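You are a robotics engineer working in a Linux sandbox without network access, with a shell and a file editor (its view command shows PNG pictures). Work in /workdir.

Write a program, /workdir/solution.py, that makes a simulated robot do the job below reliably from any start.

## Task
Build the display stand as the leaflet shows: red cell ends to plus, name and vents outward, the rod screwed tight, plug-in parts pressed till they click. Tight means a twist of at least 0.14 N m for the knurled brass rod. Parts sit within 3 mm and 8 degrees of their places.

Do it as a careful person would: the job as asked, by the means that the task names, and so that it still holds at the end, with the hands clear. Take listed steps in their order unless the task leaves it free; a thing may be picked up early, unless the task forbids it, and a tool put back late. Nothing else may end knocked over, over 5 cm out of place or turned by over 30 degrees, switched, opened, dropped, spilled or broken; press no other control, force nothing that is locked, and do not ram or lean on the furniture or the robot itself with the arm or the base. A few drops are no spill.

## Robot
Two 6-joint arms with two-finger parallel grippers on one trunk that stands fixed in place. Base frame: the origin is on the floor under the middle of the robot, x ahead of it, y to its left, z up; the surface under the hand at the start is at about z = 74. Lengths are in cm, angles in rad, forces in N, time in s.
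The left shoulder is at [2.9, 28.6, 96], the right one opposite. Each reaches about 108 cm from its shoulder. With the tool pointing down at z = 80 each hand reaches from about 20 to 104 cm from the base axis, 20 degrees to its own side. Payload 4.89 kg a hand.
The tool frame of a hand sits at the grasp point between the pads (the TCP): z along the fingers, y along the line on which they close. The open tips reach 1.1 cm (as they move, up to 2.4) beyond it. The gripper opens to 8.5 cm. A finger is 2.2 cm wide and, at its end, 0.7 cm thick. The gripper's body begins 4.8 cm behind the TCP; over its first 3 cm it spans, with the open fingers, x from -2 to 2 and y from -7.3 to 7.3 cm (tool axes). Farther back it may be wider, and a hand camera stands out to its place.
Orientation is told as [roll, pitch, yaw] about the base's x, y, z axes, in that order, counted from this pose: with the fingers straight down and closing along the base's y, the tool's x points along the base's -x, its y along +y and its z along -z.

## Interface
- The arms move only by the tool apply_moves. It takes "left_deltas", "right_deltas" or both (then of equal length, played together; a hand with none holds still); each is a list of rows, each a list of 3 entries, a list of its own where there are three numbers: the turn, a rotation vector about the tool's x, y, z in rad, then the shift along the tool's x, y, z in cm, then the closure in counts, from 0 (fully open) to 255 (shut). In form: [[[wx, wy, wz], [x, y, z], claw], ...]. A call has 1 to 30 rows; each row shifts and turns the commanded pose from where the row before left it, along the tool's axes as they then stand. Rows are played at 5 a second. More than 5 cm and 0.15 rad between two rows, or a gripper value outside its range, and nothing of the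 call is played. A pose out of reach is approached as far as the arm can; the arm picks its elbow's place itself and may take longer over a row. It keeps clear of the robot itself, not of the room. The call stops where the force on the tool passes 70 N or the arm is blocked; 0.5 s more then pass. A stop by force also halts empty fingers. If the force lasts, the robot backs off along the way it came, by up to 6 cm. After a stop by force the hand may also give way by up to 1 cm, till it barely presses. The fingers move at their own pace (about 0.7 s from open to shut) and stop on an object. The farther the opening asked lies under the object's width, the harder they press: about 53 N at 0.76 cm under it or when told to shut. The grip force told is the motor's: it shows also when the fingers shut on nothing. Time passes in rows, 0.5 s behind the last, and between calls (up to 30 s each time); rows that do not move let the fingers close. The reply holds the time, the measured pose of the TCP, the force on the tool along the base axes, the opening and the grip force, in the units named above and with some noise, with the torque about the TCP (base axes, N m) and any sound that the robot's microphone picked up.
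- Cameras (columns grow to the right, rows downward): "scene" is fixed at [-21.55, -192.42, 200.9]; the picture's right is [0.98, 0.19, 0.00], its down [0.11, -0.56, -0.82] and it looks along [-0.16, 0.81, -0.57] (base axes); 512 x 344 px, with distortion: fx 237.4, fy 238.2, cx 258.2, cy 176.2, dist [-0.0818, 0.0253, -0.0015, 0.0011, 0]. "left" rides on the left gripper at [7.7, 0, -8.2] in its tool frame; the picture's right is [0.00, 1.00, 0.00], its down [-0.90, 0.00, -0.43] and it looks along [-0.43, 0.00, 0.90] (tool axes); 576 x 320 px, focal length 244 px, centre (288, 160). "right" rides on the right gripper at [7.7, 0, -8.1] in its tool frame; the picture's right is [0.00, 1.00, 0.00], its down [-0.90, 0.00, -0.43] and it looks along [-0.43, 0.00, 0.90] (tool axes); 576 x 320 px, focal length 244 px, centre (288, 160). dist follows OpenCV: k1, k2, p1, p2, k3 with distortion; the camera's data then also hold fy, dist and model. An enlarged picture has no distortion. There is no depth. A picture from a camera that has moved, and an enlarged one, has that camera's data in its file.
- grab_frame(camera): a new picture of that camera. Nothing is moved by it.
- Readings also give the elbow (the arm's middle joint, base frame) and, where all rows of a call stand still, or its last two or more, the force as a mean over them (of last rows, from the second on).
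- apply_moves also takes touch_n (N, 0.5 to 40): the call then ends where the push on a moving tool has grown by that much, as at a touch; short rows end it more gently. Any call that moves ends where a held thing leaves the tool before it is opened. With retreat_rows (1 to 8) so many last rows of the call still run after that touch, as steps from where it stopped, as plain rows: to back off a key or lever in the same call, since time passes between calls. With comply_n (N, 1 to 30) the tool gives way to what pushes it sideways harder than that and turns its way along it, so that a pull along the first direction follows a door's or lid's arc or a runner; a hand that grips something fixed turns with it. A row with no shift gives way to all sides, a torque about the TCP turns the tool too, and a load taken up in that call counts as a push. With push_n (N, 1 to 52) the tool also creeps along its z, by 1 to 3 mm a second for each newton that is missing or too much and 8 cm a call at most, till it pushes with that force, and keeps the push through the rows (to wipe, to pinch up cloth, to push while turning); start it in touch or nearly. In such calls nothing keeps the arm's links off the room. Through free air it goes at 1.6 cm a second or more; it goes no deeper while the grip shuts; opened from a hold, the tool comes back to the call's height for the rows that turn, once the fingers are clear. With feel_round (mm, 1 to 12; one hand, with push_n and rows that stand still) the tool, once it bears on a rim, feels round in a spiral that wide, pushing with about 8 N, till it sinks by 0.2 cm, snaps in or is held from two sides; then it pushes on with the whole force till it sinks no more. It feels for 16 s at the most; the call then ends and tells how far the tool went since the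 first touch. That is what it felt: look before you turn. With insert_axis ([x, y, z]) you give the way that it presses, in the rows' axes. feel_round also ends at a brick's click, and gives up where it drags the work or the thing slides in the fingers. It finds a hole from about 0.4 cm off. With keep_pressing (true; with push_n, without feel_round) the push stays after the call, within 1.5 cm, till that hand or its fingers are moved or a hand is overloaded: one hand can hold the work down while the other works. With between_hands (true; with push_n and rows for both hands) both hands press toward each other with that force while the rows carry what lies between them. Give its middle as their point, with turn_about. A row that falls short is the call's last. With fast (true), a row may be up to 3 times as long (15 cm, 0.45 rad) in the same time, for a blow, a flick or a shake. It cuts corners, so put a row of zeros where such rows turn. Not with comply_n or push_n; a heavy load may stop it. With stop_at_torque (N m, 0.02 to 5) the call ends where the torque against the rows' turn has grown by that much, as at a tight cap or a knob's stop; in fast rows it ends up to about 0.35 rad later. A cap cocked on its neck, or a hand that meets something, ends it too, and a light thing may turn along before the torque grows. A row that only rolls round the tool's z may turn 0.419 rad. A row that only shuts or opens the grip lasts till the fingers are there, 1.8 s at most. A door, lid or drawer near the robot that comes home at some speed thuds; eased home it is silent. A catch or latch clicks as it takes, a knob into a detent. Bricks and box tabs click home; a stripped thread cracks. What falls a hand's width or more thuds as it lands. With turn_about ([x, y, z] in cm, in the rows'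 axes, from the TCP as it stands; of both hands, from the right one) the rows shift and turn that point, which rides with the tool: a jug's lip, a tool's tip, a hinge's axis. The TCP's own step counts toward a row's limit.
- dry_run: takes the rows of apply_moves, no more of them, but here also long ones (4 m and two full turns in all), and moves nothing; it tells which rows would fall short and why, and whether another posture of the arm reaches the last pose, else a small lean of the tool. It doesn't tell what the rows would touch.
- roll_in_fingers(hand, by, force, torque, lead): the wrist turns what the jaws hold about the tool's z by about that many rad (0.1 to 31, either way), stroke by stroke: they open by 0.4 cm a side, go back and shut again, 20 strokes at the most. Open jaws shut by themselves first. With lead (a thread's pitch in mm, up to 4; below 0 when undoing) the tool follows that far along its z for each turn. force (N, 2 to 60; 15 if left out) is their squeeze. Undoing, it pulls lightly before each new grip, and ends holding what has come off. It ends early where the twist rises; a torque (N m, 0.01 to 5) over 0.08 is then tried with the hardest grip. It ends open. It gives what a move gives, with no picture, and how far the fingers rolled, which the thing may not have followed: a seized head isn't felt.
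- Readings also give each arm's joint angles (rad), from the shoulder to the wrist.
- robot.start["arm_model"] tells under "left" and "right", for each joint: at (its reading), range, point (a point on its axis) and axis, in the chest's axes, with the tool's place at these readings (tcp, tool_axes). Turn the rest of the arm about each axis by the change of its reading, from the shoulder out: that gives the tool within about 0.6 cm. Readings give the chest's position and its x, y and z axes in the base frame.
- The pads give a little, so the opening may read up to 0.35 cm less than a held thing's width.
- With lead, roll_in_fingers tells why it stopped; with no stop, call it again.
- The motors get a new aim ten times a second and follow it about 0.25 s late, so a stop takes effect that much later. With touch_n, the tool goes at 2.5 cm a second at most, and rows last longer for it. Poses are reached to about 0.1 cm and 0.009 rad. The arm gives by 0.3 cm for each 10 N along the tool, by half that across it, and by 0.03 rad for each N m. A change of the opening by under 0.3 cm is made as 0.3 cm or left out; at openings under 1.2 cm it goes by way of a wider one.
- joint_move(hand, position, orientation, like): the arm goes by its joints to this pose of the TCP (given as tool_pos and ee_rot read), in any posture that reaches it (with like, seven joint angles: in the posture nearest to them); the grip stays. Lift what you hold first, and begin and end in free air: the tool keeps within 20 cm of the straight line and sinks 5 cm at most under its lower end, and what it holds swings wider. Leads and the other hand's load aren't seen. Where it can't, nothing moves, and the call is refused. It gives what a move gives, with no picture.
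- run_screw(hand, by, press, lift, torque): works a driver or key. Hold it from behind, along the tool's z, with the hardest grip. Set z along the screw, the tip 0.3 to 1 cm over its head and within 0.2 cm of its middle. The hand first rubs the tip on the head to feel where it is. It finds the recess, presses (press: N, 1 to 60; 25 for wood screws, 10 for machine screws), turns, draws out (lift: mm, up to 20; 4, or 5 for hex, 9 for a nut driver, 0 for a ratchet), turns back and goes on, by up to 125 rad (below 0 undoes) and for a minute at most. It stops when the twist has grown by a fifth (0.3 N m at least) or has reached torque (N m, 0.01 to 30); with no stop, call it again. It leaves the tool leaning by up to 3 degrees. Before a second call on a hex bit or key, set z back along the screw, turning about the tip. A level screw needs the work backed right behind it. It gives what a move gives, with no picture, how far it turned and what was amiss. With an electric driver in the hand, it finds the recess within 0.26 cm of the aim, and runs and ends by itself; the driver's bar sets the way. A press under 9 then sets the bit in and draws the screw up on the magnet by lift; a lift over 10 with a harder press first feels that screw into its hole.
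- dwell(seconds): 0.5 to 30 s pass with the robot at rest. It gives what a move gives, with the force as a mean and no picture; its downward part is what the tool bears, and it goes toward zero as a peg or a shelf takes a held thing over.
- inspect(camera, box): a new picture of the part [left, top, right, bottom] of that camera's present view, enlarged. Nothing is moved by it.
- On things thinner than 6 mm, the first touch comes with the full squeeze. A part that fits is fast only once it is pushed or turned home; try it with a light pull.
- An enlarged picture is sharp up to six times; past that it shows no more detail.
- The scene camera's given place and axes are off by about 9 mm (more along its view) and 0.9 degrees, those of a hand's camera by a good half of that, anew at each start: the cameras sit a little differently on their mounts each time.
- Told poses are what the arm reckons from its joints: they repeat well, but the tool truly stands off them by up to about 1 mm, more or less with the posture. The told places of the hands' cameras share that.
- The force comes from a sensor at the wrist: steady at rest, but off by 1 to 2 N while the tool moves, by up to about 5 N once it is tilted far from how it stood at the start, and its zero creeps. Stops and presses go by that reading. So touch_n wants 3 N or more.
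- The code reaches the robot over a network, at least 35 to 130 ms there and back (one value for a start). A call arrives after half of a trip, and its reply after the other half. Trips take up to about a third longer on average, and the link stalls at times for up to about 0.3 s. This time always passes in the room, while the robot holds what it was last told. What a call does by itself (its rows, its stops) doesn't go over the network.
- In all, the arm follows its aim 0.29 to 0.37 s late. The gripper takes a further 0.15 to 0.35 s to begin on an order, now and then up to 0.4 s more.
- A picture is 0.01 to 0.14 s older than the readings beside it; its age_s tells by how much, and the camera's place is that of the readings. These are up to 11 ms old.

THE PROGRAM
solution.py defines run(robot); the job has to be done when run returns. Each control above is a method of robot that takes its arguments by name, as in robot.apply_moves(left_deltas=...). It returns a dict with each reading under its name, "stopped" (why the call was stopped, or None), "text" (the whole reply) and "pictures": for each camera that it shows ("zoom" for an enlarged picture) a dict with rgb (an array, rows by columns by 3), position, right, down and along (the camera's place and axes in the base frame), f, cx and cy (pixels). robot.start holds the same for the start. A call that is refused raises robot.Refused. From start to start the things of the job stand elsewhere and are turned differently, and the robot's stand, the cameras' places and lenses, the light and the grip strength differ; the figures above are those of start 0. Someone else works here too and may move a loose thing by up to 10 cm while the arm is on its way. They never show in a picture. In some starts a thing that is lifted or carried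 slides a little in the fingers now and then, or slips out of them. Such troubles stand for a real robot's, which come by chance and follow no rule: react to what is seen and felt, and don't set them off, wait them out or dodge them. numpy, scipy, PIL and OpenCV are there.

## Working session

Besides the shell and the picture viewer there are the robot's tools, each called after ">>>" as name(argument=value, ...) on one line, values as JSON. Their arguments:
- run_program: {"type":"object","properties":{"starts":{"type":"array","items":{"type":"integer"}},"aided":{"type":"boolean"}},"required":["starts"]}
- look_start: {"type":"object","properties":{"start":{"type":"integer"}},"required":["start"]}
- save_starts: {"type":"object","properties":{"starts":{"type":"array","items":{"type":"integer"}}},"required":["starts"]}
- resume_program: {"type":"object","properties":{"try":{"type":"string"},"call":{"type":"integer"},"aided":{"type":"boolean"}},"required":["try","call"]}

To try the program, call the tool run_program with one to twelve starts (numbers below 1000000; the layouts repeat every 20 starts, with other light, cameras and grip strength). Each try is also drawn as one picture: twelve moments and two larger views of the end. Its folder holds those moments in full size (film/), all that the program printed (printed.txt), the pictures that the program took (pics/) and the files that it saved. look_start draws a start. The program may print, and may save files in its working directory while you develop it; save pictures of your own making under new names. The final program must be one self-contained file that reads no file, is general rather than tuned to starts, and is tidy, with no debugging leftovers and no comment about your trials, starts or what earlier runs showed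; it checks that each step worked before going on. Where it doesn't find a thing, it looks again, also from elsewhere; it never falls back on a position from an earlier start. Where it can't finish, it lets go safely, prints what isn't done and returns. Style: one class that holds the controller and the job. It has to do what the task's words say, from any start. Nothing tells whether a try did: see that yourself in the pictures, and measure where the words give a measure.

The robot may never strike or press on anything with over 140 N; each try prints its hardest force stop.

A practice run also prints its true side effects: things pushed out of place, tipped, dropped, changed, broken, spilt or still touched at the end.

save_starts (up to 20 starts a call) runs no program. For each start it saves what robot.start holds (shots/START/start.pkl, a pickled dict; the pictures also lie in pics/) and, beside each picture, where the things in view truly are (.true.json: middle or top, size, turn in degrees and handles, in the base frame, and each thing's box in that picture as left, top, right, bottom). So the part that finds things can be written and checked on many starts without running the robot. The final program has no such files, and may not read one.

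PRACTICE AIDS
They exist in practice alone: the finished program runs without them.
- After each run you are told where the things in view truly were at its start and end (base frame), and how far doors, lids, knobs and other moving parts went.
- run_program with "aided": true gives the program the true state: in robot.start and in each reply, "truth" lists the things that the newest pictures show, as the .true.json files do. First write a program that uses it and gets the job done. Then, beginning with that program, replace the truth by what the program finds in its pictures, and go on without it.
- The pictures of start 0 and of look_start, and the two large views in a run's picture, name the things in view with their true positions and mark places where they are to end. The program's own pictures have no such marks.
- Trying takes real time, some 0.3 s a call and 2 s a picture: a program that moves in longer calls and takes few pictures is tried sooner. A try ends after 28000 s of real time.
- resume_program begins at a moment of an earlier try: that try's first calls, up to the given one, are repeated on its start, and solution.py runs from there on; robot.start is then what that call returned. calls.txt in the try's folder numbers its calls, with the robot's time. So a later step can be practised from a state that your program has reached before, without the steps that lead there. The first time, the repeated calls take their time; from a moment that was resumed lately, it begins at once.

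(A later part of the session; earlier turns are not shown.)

```bash
cd /workdir/dev && cat see.py
```

```text
    # ---- Seeing

    def ground(self, points):
        """The height of the board or the table under the points."""
        local = carry(inverse(self.board), points)
        inside = np.all([(local[..., i] > low) & (local[..., i] < high) for i, (low, high) in enumerate(BOARD)], 0)
        return self.board[2, 3] - BOARD_THICK * ~inside

    def map_heights(self, but=None):
        """Note for each square millimetre of the table how high the things on it reach, leaving out one part."""
        self.heights = np.full((1400, 1800), -np.inf, np.float32)
        things = [(self.shapes["stand"].solids, self.stand), (fixtures(), self.board)]
        things += [(part.body.solids, part.pose) for part in self.known(but)]
        outlines = [carry(pose, solid.corners) for solids, pose in things for solid in solids]
        for corners in sorted(outlines, key=lambda corners: corners[:, 2].max()):
            cv2.fillConvexPoly(self.heights, cv2.convexHull(np.int32(10 * corners[:, 1::-1] + [900, 0])), corners[:, 2].max())

    def support(self, points):
        """The height of whatever is under the points."""
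        cells = np.clip(np.int32(10 * points[..., :2] + [0, 900]), 0, np.subtract(self.heights.shape, 1))
        return np.maximum(self.ground(points), self.heights[cells[..., 0], cells[..., 1]])

    def known(self, but=None):
        """The parts that have been found and are not in the working hand, leaving out one."""
        return [part for part in self.parts.values()
                if part.pose is not None and part is not but and not (self.held and part is self.held.part)]

    def standing(self, but=None):
        """The solids of the stand and of the parts in it, with their poses."""
        return [(self.shapes["stand"].solids, self.stand)] + [(part.body.solids, part.pose) for part in self.known(but) if part.seated]

    @staticmethod
    def rested(body, poses, level):
        """The poses, lowered or raised till the body touches the level under it."""
        poses = np.array(poses)
        points = body.cloud[::1 + len(body.cloud) // 150] @ poses[:, :3, :3].transpose(0, 2, 1) + poses[:, None, :3, 3]
        poses[:, 2, 3] -= (points[..., 2] - level(points)).min(1)
        return poses

    def search(self, body, views, seeds, shift, turn, resting=False, rounds=10, keep=10, axes=np.eye(3)):
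        """Climb from the best seeds to the poses whose colours fit the views best. Gives poses and merits, best first."""
        def merit(poses):
            total = sum(evidence(body, poses, view)[0] for view in views) / len(views)
            middles = poses[:, :3] @ np.r_[body.middle, 1]
            return total / body.shown.sum(1).mean() - resting * 0.1 * (middles[:, 2] - self.stand[2, 3]) / body.radius

        poses = self.rested(body, seeds, self.support) if resting else seeds
        poses = poses[np.argsort(-merit(poses))[:keep]]
        for size in 0.75 ** np.arange(rounds):
            noise = self.chance.normal(size=(len(poses), 30, 6)) * np.r_[shift, turn] * size
            noise *= self.chance.random(noise.shape) < 0.6
            noise[:, 0] = 0
            tried, noise = np.repeat(poses, 30, 0), noise.reshape(-1, 2, 3) @ axes.T
            middles = tried[:, :3] @ np.r_[body.middle, 1] + noise[:, 0]
            tried[:, :3, :3] = Rotation.from_rotvec(noise[:, 1]).as_matrix() @ tried[:, :3, :3]
            tried[:, :3, 3] = middles - tried[:, :3, :3] @ body.middle
            tried = self.rested(body, tried, self.support) if resting else tried
            merits = merit(tried).reshape(-1, 30)
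            poses = tried[merits.argmax(1) + 30 * np.arange(len(poses))]
        order = np.argsort(-merits.max(1))
        return poses[order], merits.max(1)[order]

    def screens(self, view):
        return [(gripper(round(view.width, 1))[:6], view.tool)]

    def fit(self, body, pose, views, play, reaches=(0.25, 0.15, 0.08, 0.05, 0.05), screens=(), lens=None, axes=np.eye(3)):
        """Move a body till its edges lie on those in the views. Play is how far it may be off, along and about the
        axes. With a lens, that is fitted too. Gives the pose and the share of its edges that were found."""
        change = np.r_[np.zeros(6), np.zeros(7) if lens is None else lens]
        basis = block_diag(axes, axes, np.eye(7))
        stiffness = basis * np.r_[play, LENS_PLAY * (1e-6 if lens is None else 1)] ** -2.0 @ basis.T
        middle, first, share = carry(pose, body.middle), pose, 0.0
        for reach in reaches:
            slopes, misses, clarity, weights, widths = [], [], [], [], []
            for view in views:
                index = outline(body, pose, view, [*screens, *self.screens(view)])
                if len(index) < 10:
                    continue
                points = carry(pose, body.points[index])
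                local = carry(inverse(view.pose), points)
                span = max(2, round(reach * view.focal / np.median(local[:, 2])))
                found, normals, weight = seek_edges(view, points, body.tangents[index] @ pose[:3, :3].T, span)
                offsets = (normals * local[:, :2]).sum(1) / local[:, 2]
                pull = np.c_[normals, -offsets] * view.focal / local[:, 2:]
                push = pull @ view.pose[:3, :3].T
                slopes.append(np.c_[push, np.cross(points - middle - change[:3], push), -pull, -np.cross(local, pull), offsets * view.focal])
                misses.append(((project(view, points) - found) * normals).sum(1))
                clarity.append(weight)
                weights.append(weight * min(1, 60 / len(index)))
                widths.append(np.full(len(index), 0.3 + span / 5))
            if not slopes:
                break
            slopes, misses, clarity, weights, widths = map(np.concatenate, (slopes, misses, clarity, weights, widths))
            step = np.zeros(13)
            for _ in range(6):
                trust = weights / (1 + ((misses + slopes @ step) / widths) ** 2) ** 1.5 / widths ** 2
                step = -np.linalg.solve(slopes.T @ (slopes * trust[:, None]) + stiffness, slopes.T @ (trust * misses) + stiffness @ change)
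            change += step
            share = np.mean((np.abs(misses + slopes @ step) < 0.6 + widths) * clarity)
            pose = frame(middle + change[:3], change[3:6]) @ frame(-middle) @ first
            if lens is not None:
                lens[:] = change[6:]
                for view in views:
                    self.correct(view, lens)
        return pose, share

    def patches(self, view, colour, size):
        """Where the view shows patches of a colour of about that size: points just above the ground."""
        cells = view.tones[1:-1, 1:-1]
        odds = np.where(cells >= 0, ODDS[COLOURS.index(colour), cells], -1)
        scale = size * view.focal / (view.pose[2, 3] - self.stand[2, 3])
        smooth = cv2.blur(odds, (round(scale) | 1,) * 2, borderType=cv2.BORDER_REPLICATE)
        count, _, stats, middles = cv2.connectedComponentsWithStats(np.uint8(smooth > max(0.0, smooth.max() - 0.9)))
        middles = middles[1:][np.argsort(-stats[1:, 4])[:8]]
        rays = np.c_[(middles - view.centre) / view.focal, np.ones(len(middles))] @ view.pose[:3, :3].T
        return view.pose[:3, 3] + rays * ((self.stand[2, 3] + 1 - view.pose[2, 3]) / rays[:, 2:])

    def calibrate(self, hand, views, pose):
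        """Fit a camera's mount and focal length, and the stand's pose, to views of the stand from several sides."""
        body, rows, places = self.shapes["stand"], [np.c_[np.zeros((3, 3)), 0.1 * np.eye(3)]], [np.zeros(3)]
        for view in views:
            guesses = self.search(body, [view], np.array([pose] * 5), [0.8, 0.8, 0.8], [0, 0, 0.02], rounds=12)[0]
            guess, _ = max((self.fit(body, guess, [view], [0.5, 0.5, 0.5, 0.01, 0.01, 0.02], (0.5, 0.3, 0.2, 0.1, 0.05))
                            for guess in guesses), key=lambda pair: pair[1])
            places.append(guess[:3, 3])
            rows.append(np.c_[np.eye(3), -view.told[:3, :3]])
        solved = np.linalg.lstsq(np.vstack(rows), np.concatenate(places), rcond=None)[0]
        self.lens[hand][:3] += solved[3:]
        for view in views:
            self.correct(view, self.lens[hand])
        return self.fit(body, frame(solved[:3], rotvec(guess) * Z), views, [0.5, 0.5, 0.5, 1e-4, 1e-4, 0.02],
                        (0.4, 0.3, 0.2, 0.12, 0.08, 0.05, 0.05), lens=self.lens[hand])

    def guesses(self, part, views, spot, doubt, askew=False):
        """Poses in which a loose part may lie near a spot, going by its colours: flat as it can rest, or else askew."""
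        body, found = part.body, []
        spots = spot + doubt * np.array([(x, y, 0) for x in (-1, 0, 1) for y in (-1, 0, 1)])
        for up in askew_ups(part.kind) if askew else RESTS[part.kind]:
            turns = Rotation.from_rotvec(np.outer(np.arange(24) * np.pi / 12, Z)) * Rotation.align_vectors(Z, up)[0]
            seeds = np.tile(np.eye(4), (len(spots), len(turns), 1, 1))
            seeds[..., :3, :3] = turns.as_matrix()
            seeds[..., :3, 3] = spots[:, None] - turns.apply(body.middle)
            for tilt in (0.2,) if askew else (0, min(0.25, 0.8 / body.radius)):
                shift, turn = [0.3 + doubt / 2] * 2 + [0], [tilt, tilt, 0.2]
                found += list(self.search(body, views, seeds.reshape(-1, 4, 4), shift, turn, True, keep=4)[0][:2])
        return found

    def match(self, body, pose, views):
        """How well a body's colours fit the views at a pose, from -1 to 1."""
        right, shown = np.sum([evidence(body, pose[None], view) for view in views], 0)[:, 0]
        return right / max(shown, 0.3 * body.shown.sum(1).mean())

    @staticmethod
    def holes_seen(body, pose, views):
        """Above zero where a body's holes look dark in the views that should show them, below zero where they don't."""
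        total = 0.0
        for view, hole in product(views, [solid for solid in body.solids if solid.flat]):
            middle, eye = hole.corners.mean(0), carry(inverse(pose), view.pose[:3, 3])
            if unit(eye - middle) @ hole.normals[-1] > 0.25 and not hidden(body.solids, middle[None], eye)[0]:
                inside, around = [brightness(view, carry(pose, middle + size * (hole.corners - middle))) for size in (0.5, 1.5)]
                total += np.clip(around - inside, 0, 0.25) - 0.1
        return total

    def rated(self, part, pose, views, reaches=(0.25, 0.15, 0.08, 0.05, 0.05)):
        """A loose part's pose fitted to the edges, with how well it then explains the views: about 1 is good."""
        body = part.body
        pose, share = self.fit(body, pose, views, [0.2, 0.2, 0.2, 0.1, 0.1, 0.1], reaches, self.standing())
        high, low = [self.rested(body, [pose], level)[0, 2, 3] for level in (self.support, self.ground)]
        amiss = max(0, pose[2, 3] - high - 0.25, low - pose[2, 3] - 0.25)
        mistaken = any(gap(solid, carry(inverse(other.pose) @ pose, body.middle[None]))[0] < 0 for other in self.known(part)
                       for solid in other.body.solids if solid.colour == body.solids[0].colour)
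        return Record(pose=pose, rating=share + 0.4 * self.match(body, pose, views) - amiss - mistaken + 0.02 * pose[2, 2])

    def identify(self, part, views, spot, hints=()):
        """The pose of a loose part from close views, with its rating. Hints are poses that it may have."""
        body, fits = part.body, []
        self.map_heights(part)
        for askew in (False, True):
            poses = self.guesses(part, views, spot, 0.15 * body.radius, askew) + ([] if askew else list(hints))
            fits += [self.rated(part, pose, views) for pose in poses]
            best = max(fits, key=lambda found: found.rating)
            if not 0.2 < best.rating < 0.9:
                break
        alike = [best.pose @ frame(body.middle, turn) @ frame(-body.middle) for turn in [0 * Z, *LOOKALIKES.get(part.kind, [])]]
        best = max((self.rated(part, pose, views, (0.15, 0.08, 0.05, 0.04)) for pose in alike),
                   key=lambda found: found.rating + self.holes_seen(body, found.pose, views))
        upright = abs(best.pose[2, :3]).argmax()
        up = best.pose[:3, upright] * np.sign(best.pose[2, upright])
        if up[2] > np.cos(min(0.05, 0.15 / body.radius)):
            middle = carry(best.pose, body.middle)
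            level = frame(middle, np.cross(up, Z)) @ frame(-middle) @ best.pose
            best.pose = self.fit(body, level, views, [0.1, 0.1, 0.05, 1e-4, 1e-4, 0.05], (0.08, 0.05, 0.04), self.standing())[0]
        if part.kind in PANELS:
            best.pose = max((best.pose @ flip for flip in FLIPS), key=lambda pose: 0.4 * pose[2, 2] + 0.2 * pose[:3, 1] @ part.pose[:3, 1]
                            + (part.kind == "long panel") * self.marks_seen(pose, views))
        return best

    def marks_seen(self, pose, views):
        """Above zero where the views show letters or vents on a long panel's marked face, or none on its plain one."""
        total = 0.0
        for view in views:
            eye = carry(inverse(pose), view.pose[:3, 3])
            face = np.sign(eye[0])
            band = carry(pose, [(0.3 * face, y, 2.2) for y in np.linspace(-3, 3, 120)])
            seen = self.cells_at(view, band) >= 0
            for solids, place in self.standing():
                seen &= ~hidden(solids, carry(inverse(place), band), carry(inverse(place), view.pose[:3, 3]), 0.1)
            if abs(unit(eye - 2.2 * Z)[0]) > 0.15 and seen.mean() > 0.5:
                column, row = project(view, band[seen]).astype(int).T
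                light = tone(view.image[row, column])[:, 0]
                total -= face * np.clip(np.median(np.abs(light[8:] - light[:-8])) / 0.05 - 1, -1, 1)
        return total

    @staticmethod
    def blank(view, solids, pose, wholly=True):
        """Take solids out of a view: all that they cover, or only what has their colours there."""
        cells = view.tones[1:-1, 1:-1]
        for colour in {solid.colour for solid in solids}:
            covered = silhouette(view, [solid for solid in solids if solid.colour == colour], pose)
            covered = cv2.dilate(covered, np.ones((round(view.focal / 150) | 1,) * 2)) > 0
            cells[covered & (wholly or ODDS[COLOURS.index(colour), cells] > -0.5)] = -1

    @staticmethod
    def cells_at(view, points):
        column, row = np.clip(project(view, points) + 1, 0, np.subtract(view.tones.shape[::-1], 1)).astype(int).T
        return view.tones[row, column]

    def spot_stand(self, views):
        body, found = self.shapes["stand"], []
        for spot in thinned(np.concatenate([self.patches(view, "brown", 5) for view in views]), 4):
            seeds = np.array([frame(spot + [x, y, -1], heading * Z) for x in (-3, 0, 3) for y in (-6, -3, 0, 3, 6) for heading in (-0.5, 0, 0.5)])
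            poses, merits = self.search(body, views, seeds, [1.5, 1.5, 0], [0, 0, 0.15], keep=2)
            found.append((merits[0], poses[0]))
        pose = max(found, key=lambda pair: pair[0], default=(0, None))[1]
        return pose if pose is not None and self.match(body, pose, views) > 0.3 else None

    def spot(self, part, views):
        """Where wide views may show a loose part: poses with their ratings, the likeliest first."""
        body, spots, found = part.body, [], []
        self.map_heights(part)
        for spot in np.concatenate([self.patches(view, *SIGNS[part.kind]) for view in views]):
            local = carry(inverse(self.board), spot)
            if (np.abs(local[:2] + [5, 0]) < [40, 62]).all() and all(np.linalg.norm(spot - other) > 1.5 for other in spots):
                spots.append(spot)
        for spot in spots:
            ring = spot + body.radius * 0.7 * np.array([0 * X, X, -X, Y, -Y])
            seen = [np.mean(self.cells_at(view, ring) >= 0) / np.linalg.norm(view.pose[:3, 3] - spot) for view in views]
            near = [views[i] for i in np.argsort(seen)[::-1][:3] if seen[i] > 0]
            for pose in self.guesses(part, near, spot, min(1.2, 0.3 * body.radius)) if near else []:
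                if self.match(body, pose, near) > -0.2:
                    found.append(self.rated(part, pose, near, (0.4, 0.3, 0.2)))
                    found[-1].rating *= max(np.mean(self.cells_at(view, carry(pose, body.skin)) >= 0) for view in near) ** 0.5
        return sorted(found, key=lambda each: -each.rating)

    def spot_cloth(self, views):
        """Points on top of any heap of cloth beside the board."""
        grid = np.stack(np.meshgrid(np.arange(-40, 45, 1.0), np.arange(-80, 80, 1.0), 0.0, indexing="ij"), -1)
        points = carry(self.board, grid.reshape(-1, 3))
        cells = np.array([self.cells_at(view, points) for view in views])
        odds = np.where(cells >= 0, ODDS[COLOURS.index("cloth"), cells], np.inf).min(0)
        cloth = np.uint8((odds > 0) & np.isfinite(odds) & (self.ground(points) < self.board[2, 3])).reshape(grid.shape[:2])
        cloth = cv2.morphologyEx(cv2.morphologyEx(cloth, cv2.MORPH_CLOSE, np.ones((3, 3))), cv2.MORPH_OPEN, np.ones((3, 3)))
        heights = np.minimum(1.6 * cv2.distanceTransform(cloth, cv2.DIST_L2, 3), 14).ravel()
        return (points + np.outer(heights, Z))[heights > 0]
```

```bash
cd /workdir/dev && cat plan.py
```

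```text
    # ---- Planning

    def obstacles(self, but=None, now=True):
        """Points on all that stands about, but for one part, and on the other hand if it now holds something out."""
        clouds = [carry(self.board, board_cloud()), carry(self.stand, self.shapes["stand"].cloud), self.cloth]
        other = OTHER[self.hand]
        if now and self.loads[other]:
            clouds.append(carry(self.aim[other], gripper_cloud(round(self.width(other), 1))))
        return np.concatenate(clouds + [carry(part.pose, part.body.cloud) for part in self.known(but)])

    def room(self, tool, width, cloud, load=None):
        """The least gap that a hand and its load leave to the ground and the obstacles, beyond a small margin."""
        solids = gripper(round(width, 1))
        margins = np.where(np.arange(len(solids)) < 4, 0.08, 0.45)
        corners = carry(tool, np.concatenate([solid.corners for solid in solids]))
        least = (corners[:, 2] - self.ground(corners) - np.repeat(margins, [len(solid.corners) for solid in solids])).min()
        if least < 0:
            return least
        local = carry(inverse(tool), cloud)
        near = local[(np.abs(local - [2.2, 0, -10]) < [9.7, 9.2, 14]).all(1)]
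        for solid, margin in zip(solids, margins):
            least = min(least, gap(solid, near).min(initial=9) - margin)
        if load:
            local = carry(inverse(load.grip), local)
            near = local[np.linalg.norm(local - load.part.body.middle, axis=1) < load.part.body.radius + 2]
            corners = carry(tool @ load.grip, load.part.body.corners)
            least = min(least, (corners[:, 2] - self.ground(corners)).min(), *[gap(solid, near).min(initial=9) for solid in load.part.body.solids])
        return min(least, 1.5)

    def reaches(self, hand, tool, cloud):
        """Whether an arm can take a pose with its forearm and wrist well clear of everything, the parked arm included."""
        posture = self.posture(hand, tool)
        if not posture or SIDE[hand] * tool[1, 3] < -FARTHEST_ACROSS:
            return False
        links = np.concatenate([np.linspace(a, b, 4) for a, b in zip(posture.corners, posture.corners[1:])])
        over_chest = (links[:, 0] < 22) & (links[:, 2] < 100)
        if over_chest.any() or links[:, 2].min() < self.stand[2, 3] + 10:
            return False
        tall = cloud[cloud[:, 2] > links[:, 2].min() - 9]
        return (np.linalg.norm(tall[:, None] - links, axis=2) > 8.5).all()

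    def route(self, hand, goal):
        """Tool poses that lead clear of everything to a goal: straight if possible, else over the top."""
        start, cloud, width = self.aim[hand], self.obstacles(), max(self.width(hand), OPEN * (1 - self.claw[hand] / 255))
        need = min(1.2, *[self.room(tool, width, cloud, self.held) - 0.1 for tool in (start, goal)])
        low = min(start[2, 3], goal[2, 3])
        for inward, rise in product((0, 8, 18), (0, 2, 4, 6, 8, 12, 17, 23, 30)):
            stops = [start]
            for tool in (start, goal) if rise else ():
                above = raised(tool, max(0, low + rise - tool[2, 3]))
                stops.append(frame(-inward * unit(tool[:3, 3] * [1, 1, 0]) * (not self.posture(hand, above))) @ above)
            stops.append(goal)
            legs = [self.line(hand, a, b, 2.5 if self.held else 4.0) for a, b in zip(stops, stops[1:]) if not np.allclose(a, b)]
            poses = [pose for leg in legs for pose in leg]
            if all(self.reaches(hand, pose, cloud) and self.room(pose, width, cloud, self.held) > need for pose in poses[:-1]):
                return poses + [goal]
        return None

    def vantage(self, hand, points, eye, attitudes=ATTITUDES):
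        """A tool pose that puts the camera at the eye with the points in view, or None."""
        cloud, width, best, most = self.obstacles(), round(self.width(hand), 1), None, 0.6
        for yaw, pitch in attitudes:
            turn = turned(Z, yaw) @ turned(Y, pitch) @ DOWN
            tool = frame(eye - turn @ self.mount[hand][:3, 3], turn)
            camera = self.camera(hand, tool)
            seen = (np.abs(project(camera, points) - camera.centre) < camera.centre * 0.97).all(1)
            seen &= ~hidden(gripper(width)[:6], carry(inverse(tool), points), self.mount[hand][:3, 3], 0.4)
            if seen.mean() > most and self.reaches(hand, tool, cloud) and self.room(tool, width, cloud, self.held) > 1.2:
                best, most = tool, seen.mean() + 0.1
        return best

    def access(self, hand, part, pose, grasp, cloud, rise):
        """The best way to have a part in a grasp at a pose: with room to come and go, empty and loaded, or None."""
        tools = pose @ np.array(SYMMETRIES[part.kind]) @ grasp.pose
        costs = 1.5 * (1 + tools[:, 2, 2]) + 0.06 * (1 + tools[:, 0, 0]) + 3 * tools[:, 2, 1] ** 2
        for miss in part.misses:
            alike = np.abs((tools[:, :3, :3] * miss[:3, :3]).sum(1)).min(1) > 0.97
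            costs += 0.25 * alike * (np.linalg.norm(tools[:, :3, 3] - miss[:3, 3], axis=1) < 1)
        usable = (tools[:, 2, 2] < -0.3) & (np.abs(tools[:, 2, 1]) < 0.82)
        best, enough, whole = None, np.inf, np.r_[cloud, carry(pose, part.body.cloud)]
        for tool, cost in [(tools[i], costs[i]) for i in np.argsort(costs) if usable[i]]:
            if cost >= enough:
                break
            checks = [(tool, grasp.width + 0.8, cloud), (tool, grasp.width, cloud)]
            checks += [(backed(tool, by), grasp.width + 0.8, whole) for by in (0, 1.5, 3, APPROACH)]
            checks += [(raised(tool, by), grasp.width, cloud) for by in np.linspace(1.5, rise, 3)]
            rooms = list(takewhile(lambda room: room > 0, (self.room(*check) for check in checks)))
            if len(rooms) < len(checks):
                continue
            cost += 0.3 * np.exp(-min(rooms[:2] + rooms[-3:]) / 0.3)
            if cost < enough and all(self.reaches(hand, each, cloud) for each in (tool, backed(tool, APPROACH), raised(tool, rise))):
                best, enough = Record(tool=tool, grip=inverse(tool) @ pose, cost=cost), cost
        return best

    def reacher(self, hand, part, pose, rise):
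        """A function that tells, and remembers, the access to a part at a pose for the number of a grasp."""
        cloud = self.obstacles(part, now=pose is part.pose)
        cloud = cloud[np.linalg.norm(cloud[:, :2] - pose[:2, 3], axis=1) < 45]
        return lru_cache(None)(lambda number: self.access(hand, part, pose, grasps(part.kind)[number], cloud, rise))

    @staticmethod
    def transfer(hand, part, source, target, purpose):
        """The best grasp that has access at both ends of a move, or None. The purpose is "seat", "rest" or "offer"."""
        best = None
        for number, grasp in enumerate(grasps(part.kind)):
            if best and grasp.cost > best.cost:
                break
            if grasp.suits[purpose] and source(number) and target(number):
                take, give = source(number), target(number)
                if not best or grasp.cost + take.cost + give.cost < best.cost:
                    best = Record(hand=hand, purpose=purpose, width=grasp.width, take=take.tool, give=give.tool,
                                  goal=give.tool @ take.grip, cost=grasp.cost + take.cost + give.cost)
        return best

    def free_poses(self, part, turn):
        """The handiest few poses in which a part, turned so, rests on level ground with room around it."""
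        footprint = thinned((part.body.cloud - part.body.middle) @ turn.T * [1, 1, 0], 0.3 * part.body.radius ** 0.5)
        grid = carry(self.board, [(x, y, 0) for x in range(-30, 16, 2) for y in range(-40, 41, 2)])
        level = np.ptp(self.ground(grid[:, None] + footprint + 0.7 * unit(footprint)), axis=1) == 0
        grid = grid[level & (grid[:, 0] > NEAREST)]
        cloud = self.obstacles(part, now=False)
        cloud = thinned(cloud[cloud[:, 2] > self.board[2, 3] + 0.1] * [1, 1, 0], 0.5)
        space = cKDTree(cloud[:, :2]).query((grid[:, None] + footprint)[..., :2])[0].min(1)
        cost = 0.08 * np.linalg.norm(grid - carry(self.stand, -12 * X), axis=1) + 0.05 * np.linalg.norm(grid - part.pose[:3, 3], axis=1)
        order, spots = np.argsort(cost - np.minimum(space, 8)), []
        for spot in grid[order][space[order] > 1]:
            if len(spots) < 4 and all(np.linalg.norm(spot - other) > 9 for other in spots):
                spots.append(spot)
        return [self.rested(part.body, [frame(spot - turn @ part.body.middle, turn)], self.ground)[0] for spot in spots]

    def stopovers(self, part, pose, upright):
        """Groups of poses in which a part may be set down on its way, upright or else on a side or as it lies."""
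        ups = (pose @ np.array(SYMMETRIES[part.kind]))[:, 2, :3]
        sides = sorted(unit(np.array(RESTS[part.kind][1:], float).reshape(-1, 3)), key=lambda side: -(ups @ side).max())
        for up in [Z] if upright else [*sides[:2], pose[2, :3]]:
            spins = SPINS[::24 if part.kind in ROUND and upright else 2]
            turns = [spin[:3, :3] @ Rotation.align_vectors(Z, up)[0].as_matrix() for spin in spins]
            for group in zip_longest(*[self.free_poses(part, turn) for turn in turns]):
                yield [pose for pose in group if pose is not None]

    def transfers(self, hand, part, source, targets, purpose):
        """The possible transfers of a part to any of some poses, the best first."""
        steps = [self.transfer(hand, part, source, self.reacher(hand, part, target, LIFT), purpose) for target in targets]
        return sorted(filter(None, steps), key=lambda step: step.cost)

    def next_step(self, hand, part, pose, depth, seats):
        """A transfer that seats a part, or after which at most so many more do. A flat panel is offered to the other hand."""
        source = self.reacher(hand, part, pose, LIFT)
        if depth == 0:
            return self.transfer(hand, part, source, seats[hand], "seat")
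        if depth == 2 and part.kind in PANELS:
            top = unit(Z - SIDE[hand] * Y)
            offers = [frame(MIDAIR - 2.2 * top, np.c_[np.cross(way, top), way, top]) for way in (X, -X)]
            return next(iter(self.transfers(hand, part, source, offers, "offer")), None)
        if not any(source(number) for number in range(len(grasps(part.kind)))):
            return None
        for targets in self.stopovers(part, pose, depth == 1):
            for step in self.transfers(hand, part, source, targets, "rest")[:6]:
                if any(self.next_step(each, part, step.goal, depth - 1, seats) for each in (hand, OTHER[hand])):
                    return step
        return None

    def plan(self, part, hands=HANDS, depths=3):
        """The first transfer on the shortest way to a part's seat, or None."""
        seats = {hand: self.reacher(hand, part, self.seat(part), SEATS[part.name][2] + HOVER) for hand in HANDS}
        if not any(seats[hand](number) for number, grasp in enumerate(grasps(part.kind)) if grasp.suits["seat"] for hand in HANDS):
            raise RuntimeError(f"there is no room to put the {part.name} in")
        steps = (self.next_step(hand, part, part.pose, depth, seats)
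                 for depth, hand in product(range(depths), sorted(hands, key=lambda each: each != self.hand)))
        return next(filter(None, steps), None)

    def seat(self, part):
        host, pose, _ = SEATS[part.name]
        return (self.stand if host == "stand" else self.parts[host].pose) @ pose
```

```bash
cd /workdir/dev && sed -n 1,270p job.py
```

```text
    # ---- Going about

    def go(self, goal):
        """Take the working hand to a goal by a clear route. True if it got there."""
        for _ in range(3):
            poses = self.route(self.hand, goal)
            if poses and self.play(self.hand, poses):
                return True
            if not poses or self.reply["stopped"]:
                break
        return False

    def park(self):
        hand = self.hand
        if np.linalg.norm(self.aim[hand] - PARKED[hand]) > 1 and not self.go(PARKED[hand]):
            self.creep(raised(self.aim[hand], 8), 0.45, 15)
            if not self.go(PARKED[hand]):
                raise RuntimeError(f"the {hand} hand finds no way aside")

    def use(self, hand):
        """Make a hand the working one, and park the other."""
        if hand != self.hand:
            self.park()
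            self.switch()

    def switch(self):
        """Go on with the other hand. Each arm reckons places a little differently, so all poses go over to its reckoning."""
        if self.held:
            self.held.part.pose = self.tool(self.hand) @ self.held.grip
        self.hand = OTHER[self.hand]
        board = self.boards.get(self.hand, self.board)
        self.shift(board @ inverse(self.board), self.known())
        self.board = board

    def shift(self, change, parts):
        self.stand = change @ self.stand
        for part in parts:
            part.pose = change @ part.pose

    def jaws(self, opening):
        aim = self.aim[self.hand]
        self.claw[self.hand] = int(np.clip(round(255 * (1 - opening / OPEN)), 0, 255))
        if self.play(self.hand, [aim]):
            self.aim[self.hand] = aim

    def withdraw(self, opening):
        self.jaws(opening)
        self.move(self.hand, backed(self.aim[self.hand], APPROACH), 1.2)

    def creep(self, goal, stride, force):
        """Move in a straight line till the goal or a touch. Gives the distance that is left."""
        start = self.aim[self.hand]
        shift, turn = goal[:3, 3] - start[:3, 3], rotvec(inverse(start) @ goal)
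        count = int(max(np.linalg.norm(shift) / stride, np.linalg.norm(turn) / 0.05)) + 1
        poses = [frame(start[:3, 3] + share * shift, start[:3, :3] @ turned(turn, share)) for share in np.arange(1, count + 1) / count]
        self.play(self.hand, poses + [goal], touch_n=force)
        return (goal - self.tool(self.hand))[:3, 3] @ unit(shift)

    # ---- Looking about

    def look_from(self, points, eyes, attitudes=ATTITUDES):
        """Bring the camera to the first of the eyes from which it can see the points. True if there is one."""
        for eye in eyes:
            tool = self.vantage(self.hand, points, eye, attitudes)
            if tool is not None and self.go(tool):
                return True
        return False

    def overview(self, spot, pitch=0.0):
        """A wide view from high over a spot, or from as near to that as the arm gets: a list of one view or none."""
        eyes = [spot * [1, 1, 0] - back * unit(spot * [1, 1, 0]) + (TABLE + 46) * Z for back in range(0, 30, 3)]
        attitudes = [(0, pitch)]
        ahead = turned(Y, pitch) @ DOWN @ self.mount[self.hand][:3, 2]
        return next(([self.panorama(self.hand)] for eye in eyes if self.look_from(eye + 30 * ahead[None], [eye], attitudes)), [])

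    def survey(self):
        """Find the stand, calibrate both cameras on it, and find all else."""
        views, found = [], None
        for hand, side in SIDE.items():
            self.use(hand)
            own = []
            for spot in [(58, 20 * side, 0), (75, 0, 0), (50, -15 * side, 0), (70, 45 * side, 0)]:
                own += self.overview(np.array(spot, float), 0.44)
                found = self.spot_stand(own) if found is None else self.stand
                if found is not None:
                    break
            else:
                raise RuntimeError("the stand's floor is nowhere to be seen")
            self.board = self.stand = found
            own += self.overview(carry(self.stand, (-9, 27 * side, 0)))
            self.cloth = self.spot_cloth(views + own)
            self.board = self.stand = self.boards[hand] = self.gauge(own)
            views += own
        for name, place in RACK.items():
            self.parts[name].pose = self.board @ place
        self.explain(views)
        for kind in SIGNS:
            for part in self.parts.values():
                if part.kind == kind and part.pose is None:
                    spots = self.spot(part, views)
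                    if spots and spots[0].rating > 0.3:
                        part.pose = spots[0].pose
                        self.explain(views)

    def gauge(self, wide):
        """Calibrate the working hand's camera on the stand. Gives the stand's pose."""
        body, close = self.shapes["stand"], []
        corners = carry(self.stand, body.corners)
        for yaw, pitch, azimuth, slant in GAUGING:
            for less in (0, 0.1, 0.2, 0.3, 0.45):
                eye = self.stand[:3, 3] + 2 * Z + 27 * bearing(azimuth, slant + less)
                if self.look_from(corners, [eye], [(yaw, pitch - less)]):
                    close.append(self.close_up(self.hand, corners))
                    break
        for _ in range(4):
            self.lens[self.hand][:] = 0
            for view in close + wide:
                self.correct(view, self.lens[self.hand])
            pose, share = self.calibrate(self.hand, close, self.stand)
            if share > 0.7:
                for view in wide:
                    self.correct(view, self.lens[self.hand])
                return self.fit(body, pose, close + wide, [0.5, 0.5, 0.5, 1e-4, 1e-4, 0.02], (0.3, 0.2, 0.12, 0.08, 0.05, 0.05),
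                                lens=self.lens[self.hand])[0]
        raise RuntimeError(f"the {self.hand} camera does not make out the stand")

    def explain(self, views, lost=None):
        """Take all that is known out of the views. A part that is lost may lie on the other things, so only their colours go."""
        for view in views:
            self.blank(view, [LEAFLET, LABEL], self.board)
            self.blank(view, self.shapes["stand"].solids, self.stand, not lost)
            for part in self.known(lost):
                self.blank(view, part.body.solids, part.pose, not lost or part.body.radius < 4)

    def study(self, part, pose, hints=()):
        """Look closely from two sides or more at a place where a part may be. Gives its pose there with a rating."""
        middle, radius = carry(pose, part.body.middle), part.body.radius
        points = middle + (0.8 * radius + 0.7) * np.array([X, -X, Y, -Y, Z * min(1, 2 / radius)])
        views, found = [], Record(pose=pose, rating=0.0)
        for azimuth, slant in SIDES:
            eyes = [middle + (24 + radius / 2) * bearing(np.pi + (azimuth - np.pi) * (1 - less), slant + less / 2) for less in (0, 0.2, 0.4)]
            eyes = [eye for eye in eyes if self.shows(part.body, pose, eye)]
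            if self.look_from(points, eyes):
                views.append(self.close_up(self.hand, points))
                if len(views) % 2 == 0:
                    found = self.identify(part, views, middle, hints)
                    if found.rating > 0.75 or found.rating < 0.35 or len(views) == 4:
                        break
        return found

    def shows(self, body, pose, eye):
        """Whether the stand leaves most of a body open to an eye."""
        points = carry(pose, body.skin[(body.outward @ pose[:3, :3].T) @ (eye - pose[:3, 3]) > 0])
        covered = [hidden(solids, carry(inverse(place), points), carry(inverse(place), eye)) for solids, place in self.standing()]
        return np.any(covered, 0).mean() < 0.5

    def find(self, part):
        """Measure a loose part's pose; if it isn't where it was, look around for it."""
        best, last = Record(rating=0.0), self.stand[:3, 3]
        if part.pose is not None:
            last, hints = carry(part.pose, part.body.middle), [part.pose]
            self.map_heights(part)
            likely = self.rested(part.body, [part.pose], self.support)[0]
            if np.linalg.norm((part.pose - self.seat(part))[:2, 3]) < 1.5:
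                hints += [raised(self.seat(part), by) for by in np.arange(0, SEATS[part.name][2] + 0.3, 0.3)]
                likely = raised(self.seat(part), SEATS[part.name][2] / 4)
            best = self.study(part, likely, hints)
        views, places = [], []
        lookouts = [(last + 6 * X, 0.44), (last - 16 * X, 0)]
        lookouts += [(carry(self.board, (x, y, 0)), pitch) for x, pitch in ((-9, 0), (-18, 0.44)) for y in (24, -24)]
        for spot, pitch in lookouts:
            if best.rating > 0.65:
                break
            self.use(self.nearer_hand(spot))
            views += self.overview(spot, pitch)
            self.explain(views, part)
            most = len(places) + 2
            for guess in self.spot(part, views) if views else []:
                middle = carry(guess.pose, part.body.middle)
                if best.rating <= 0.65 and guess.rating > 0.3 and len(places) < most and all(np.linalg.norm(middle - other) > 2 for other in places):
                    places.append(middle)
                    self.use(self.nearer_hand(middle))
                    best = max(best, self.study(part, guess.pose, [guess.pose]), key=lambda found: found.rating)
        if best.rating < 0.5:
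            raise RuntimeError(f"the {part.name} is nowhere to be seen")
        part.pose = best.pose

    def nearer_hand(self, spot):
        return self.hand if (spot - self.board[:3, 3])[1] * SIDE[self.hand] > -6 else OTHER[self.hand]

    def glance(self, part, play=(0.1, 0.1, 0.005, 0.001, 0.001, 0.02)):
        """Check from where the hand is that a part still lies there, and refine its pose. True if it does."""
        view = self.close_up(self.hand, carry(part.pose, part.body.corners), 12)
        reaches = (0.4, 0.3) * bool(self.loads[OTHER[self.hand]]) + (0.2, 0.12, 0.08, 0.05)
        pose, share = self.fit(part.body, part.pose, [view], play, reaches, self.standing(part))
        if share + 0.3 * self.match(part.body, pose, [view]) < 0.45:
            return False
        part.pose = pose
        return True

    def refit(self, host=None):
        """Measure from where the hand is the pose of the stand, or of a part in it. True if it was made out."""
        body, pose = (host.body, host.pose) if host else (self.shapes["stand"], self.stand)
        screens = self.standing(host)[host is None:]
        if self.held:
            screens.append((self.held.part.body.solids, self.tool(self.hand) @ self.held.grip))
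        view = self.close_up(self.hand, carry(pose, body.corners))
        play = [0.1, 0.1, 0.005, 0.002, 0.002, 0.005] if host else [0.15, 0.15, 0.03, 1e-4, 1e-4, 0.01]
        found, share = self.fit(body, pose, [view], play, (0.35, 0.2, 0.12, 0.08, 0.05, 0.04), screens)
        if share > 0.5 and host:
            host.pose = found
        elif share > 0.5:
            self.shift(found @ inverse(self.stand), [part for part in self.parts.values() if part.seated])
        return share > 0.5

    def find_stand(self):
        """Look around for the stand when it is no longer where it was."""
        lid = self.parts["lid"]
        body, last = (lid.body, lid.pose) if lid.seated else (self.shapes["stand"], self.stand)
        views = self.overview(last[:3, 3] - 14 * X)
        if views:
            seeds = [last @ frame((x, y, 0), heading * Z) for x, y in product(range(-12, 13, 3), repeat=2) for heading in (-0.5, 0, 0.5)]
            fits = [self.fit(body, pose, views, [0.5, 0.5, 0.002, 1e-4, 1e-4, 0.05], (0.8, 0.5, 0.3, 0.2, 0.15))
                    for pose in [last, *self.search(body, views, np.array(seeds), [1.5, 1.5, 0], [0, 0, 0.15])[0]]]
            pose, share = max(fits, key=lambda pair: pair[1])
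            if share > 0.4:
                self.shift(pose @ inverse(last), [part for part in self.parts.values() if part.seated])

    def height_in_seat(self, part):
        """How far a part stands above its seat, or None if it isn't in line with it."""
        seat = self.seat(part)
        shift = carry(part.pose, part.body.middle) - carry(seat, part.body.middle)
        twist = min(np.linalg.norm(rotvec(inverse(seat) @ part.pose @ turn)) for turn in SYMMETRIES[part.kind])
        return shift[2] if np.hypot(*shift[:2]) < 0.28 and twist < 0.18 else None

    def is_home(self, part):
        height = self.height_in_seat(part)
        return height is not None and height < 0.2 and (part.fast or part.kind not in (*PLUG_INS, "rod"))

    # ---- Handling

    def weigh_up(self):
        """Measure how the held part sits between the fingers, in which it may have slid down or turned."""
        held, tool = self.held, self.tool(self.hand)
        body, pose = held.part.body, tool @ held.grip
        view = self.close_up(self.hand, carry(pose, body.corners), 25)
        down = unit(tool[2, 1] * tool[:3, 1] - Z)
        axes = np.c_[np.cross(tool[:3, 1], down), tool[:3, 1], down]
        pads, fits = carry(tool, 1.5 * Z), []
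        for slide, turn in product((0, 0.3, 0.6), (0, -0.08, 0.08)):
            start = frame(pads + slide * down, turn * tool[:3, 1]) @ frame(-pads) @ pose
            play = [0.02 if turn else 0.004, 0.05, 0.3, 0.001, 0.1 if turn else 0.001, 0.01]
            found, share = self.fit(body, start, [view], play, (0.2, 0.12, 0.08, 0.05, 0.04), axes=axes)
            fits.append((share + 0.3 * self.match(body, found, [view]) - 0.03 * (slide > 0) - 0.12 * (turn != 0), found))
        held.grip = inverse(view.tool) @ max(fits, key=lambda pair: pair[0])[1]

    def close_in(self, part, tool, width):
        """Bring the open fingers to a pose at a part, checking on the way that it is still there. True if they got there."""
        planned, cloud = inverse(part.pose) @ tool, self.obstacles(part)
        spare = next((spare for spare in (2.0, 1.4) if min(self.room(backed(tool, by), width + spare, cloud) for by in (0, 2, APPROACH)) > 0), 0.8)
        self.jaws(width and width + spare)
        if not self.go(backed(tool, APPROACH)) or not self.glance(part):
            return False
        tool = part.pose @ planned
        if self.creep(backed(tool, 0.8), 0.45, 8) < 0.3 and self.creep(tool, 0.15, 5) < 0.2 and self.glance(part):
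            return True
        self.move(self.hand, backed(tool, APPROACH), 1.2)
        return False
```

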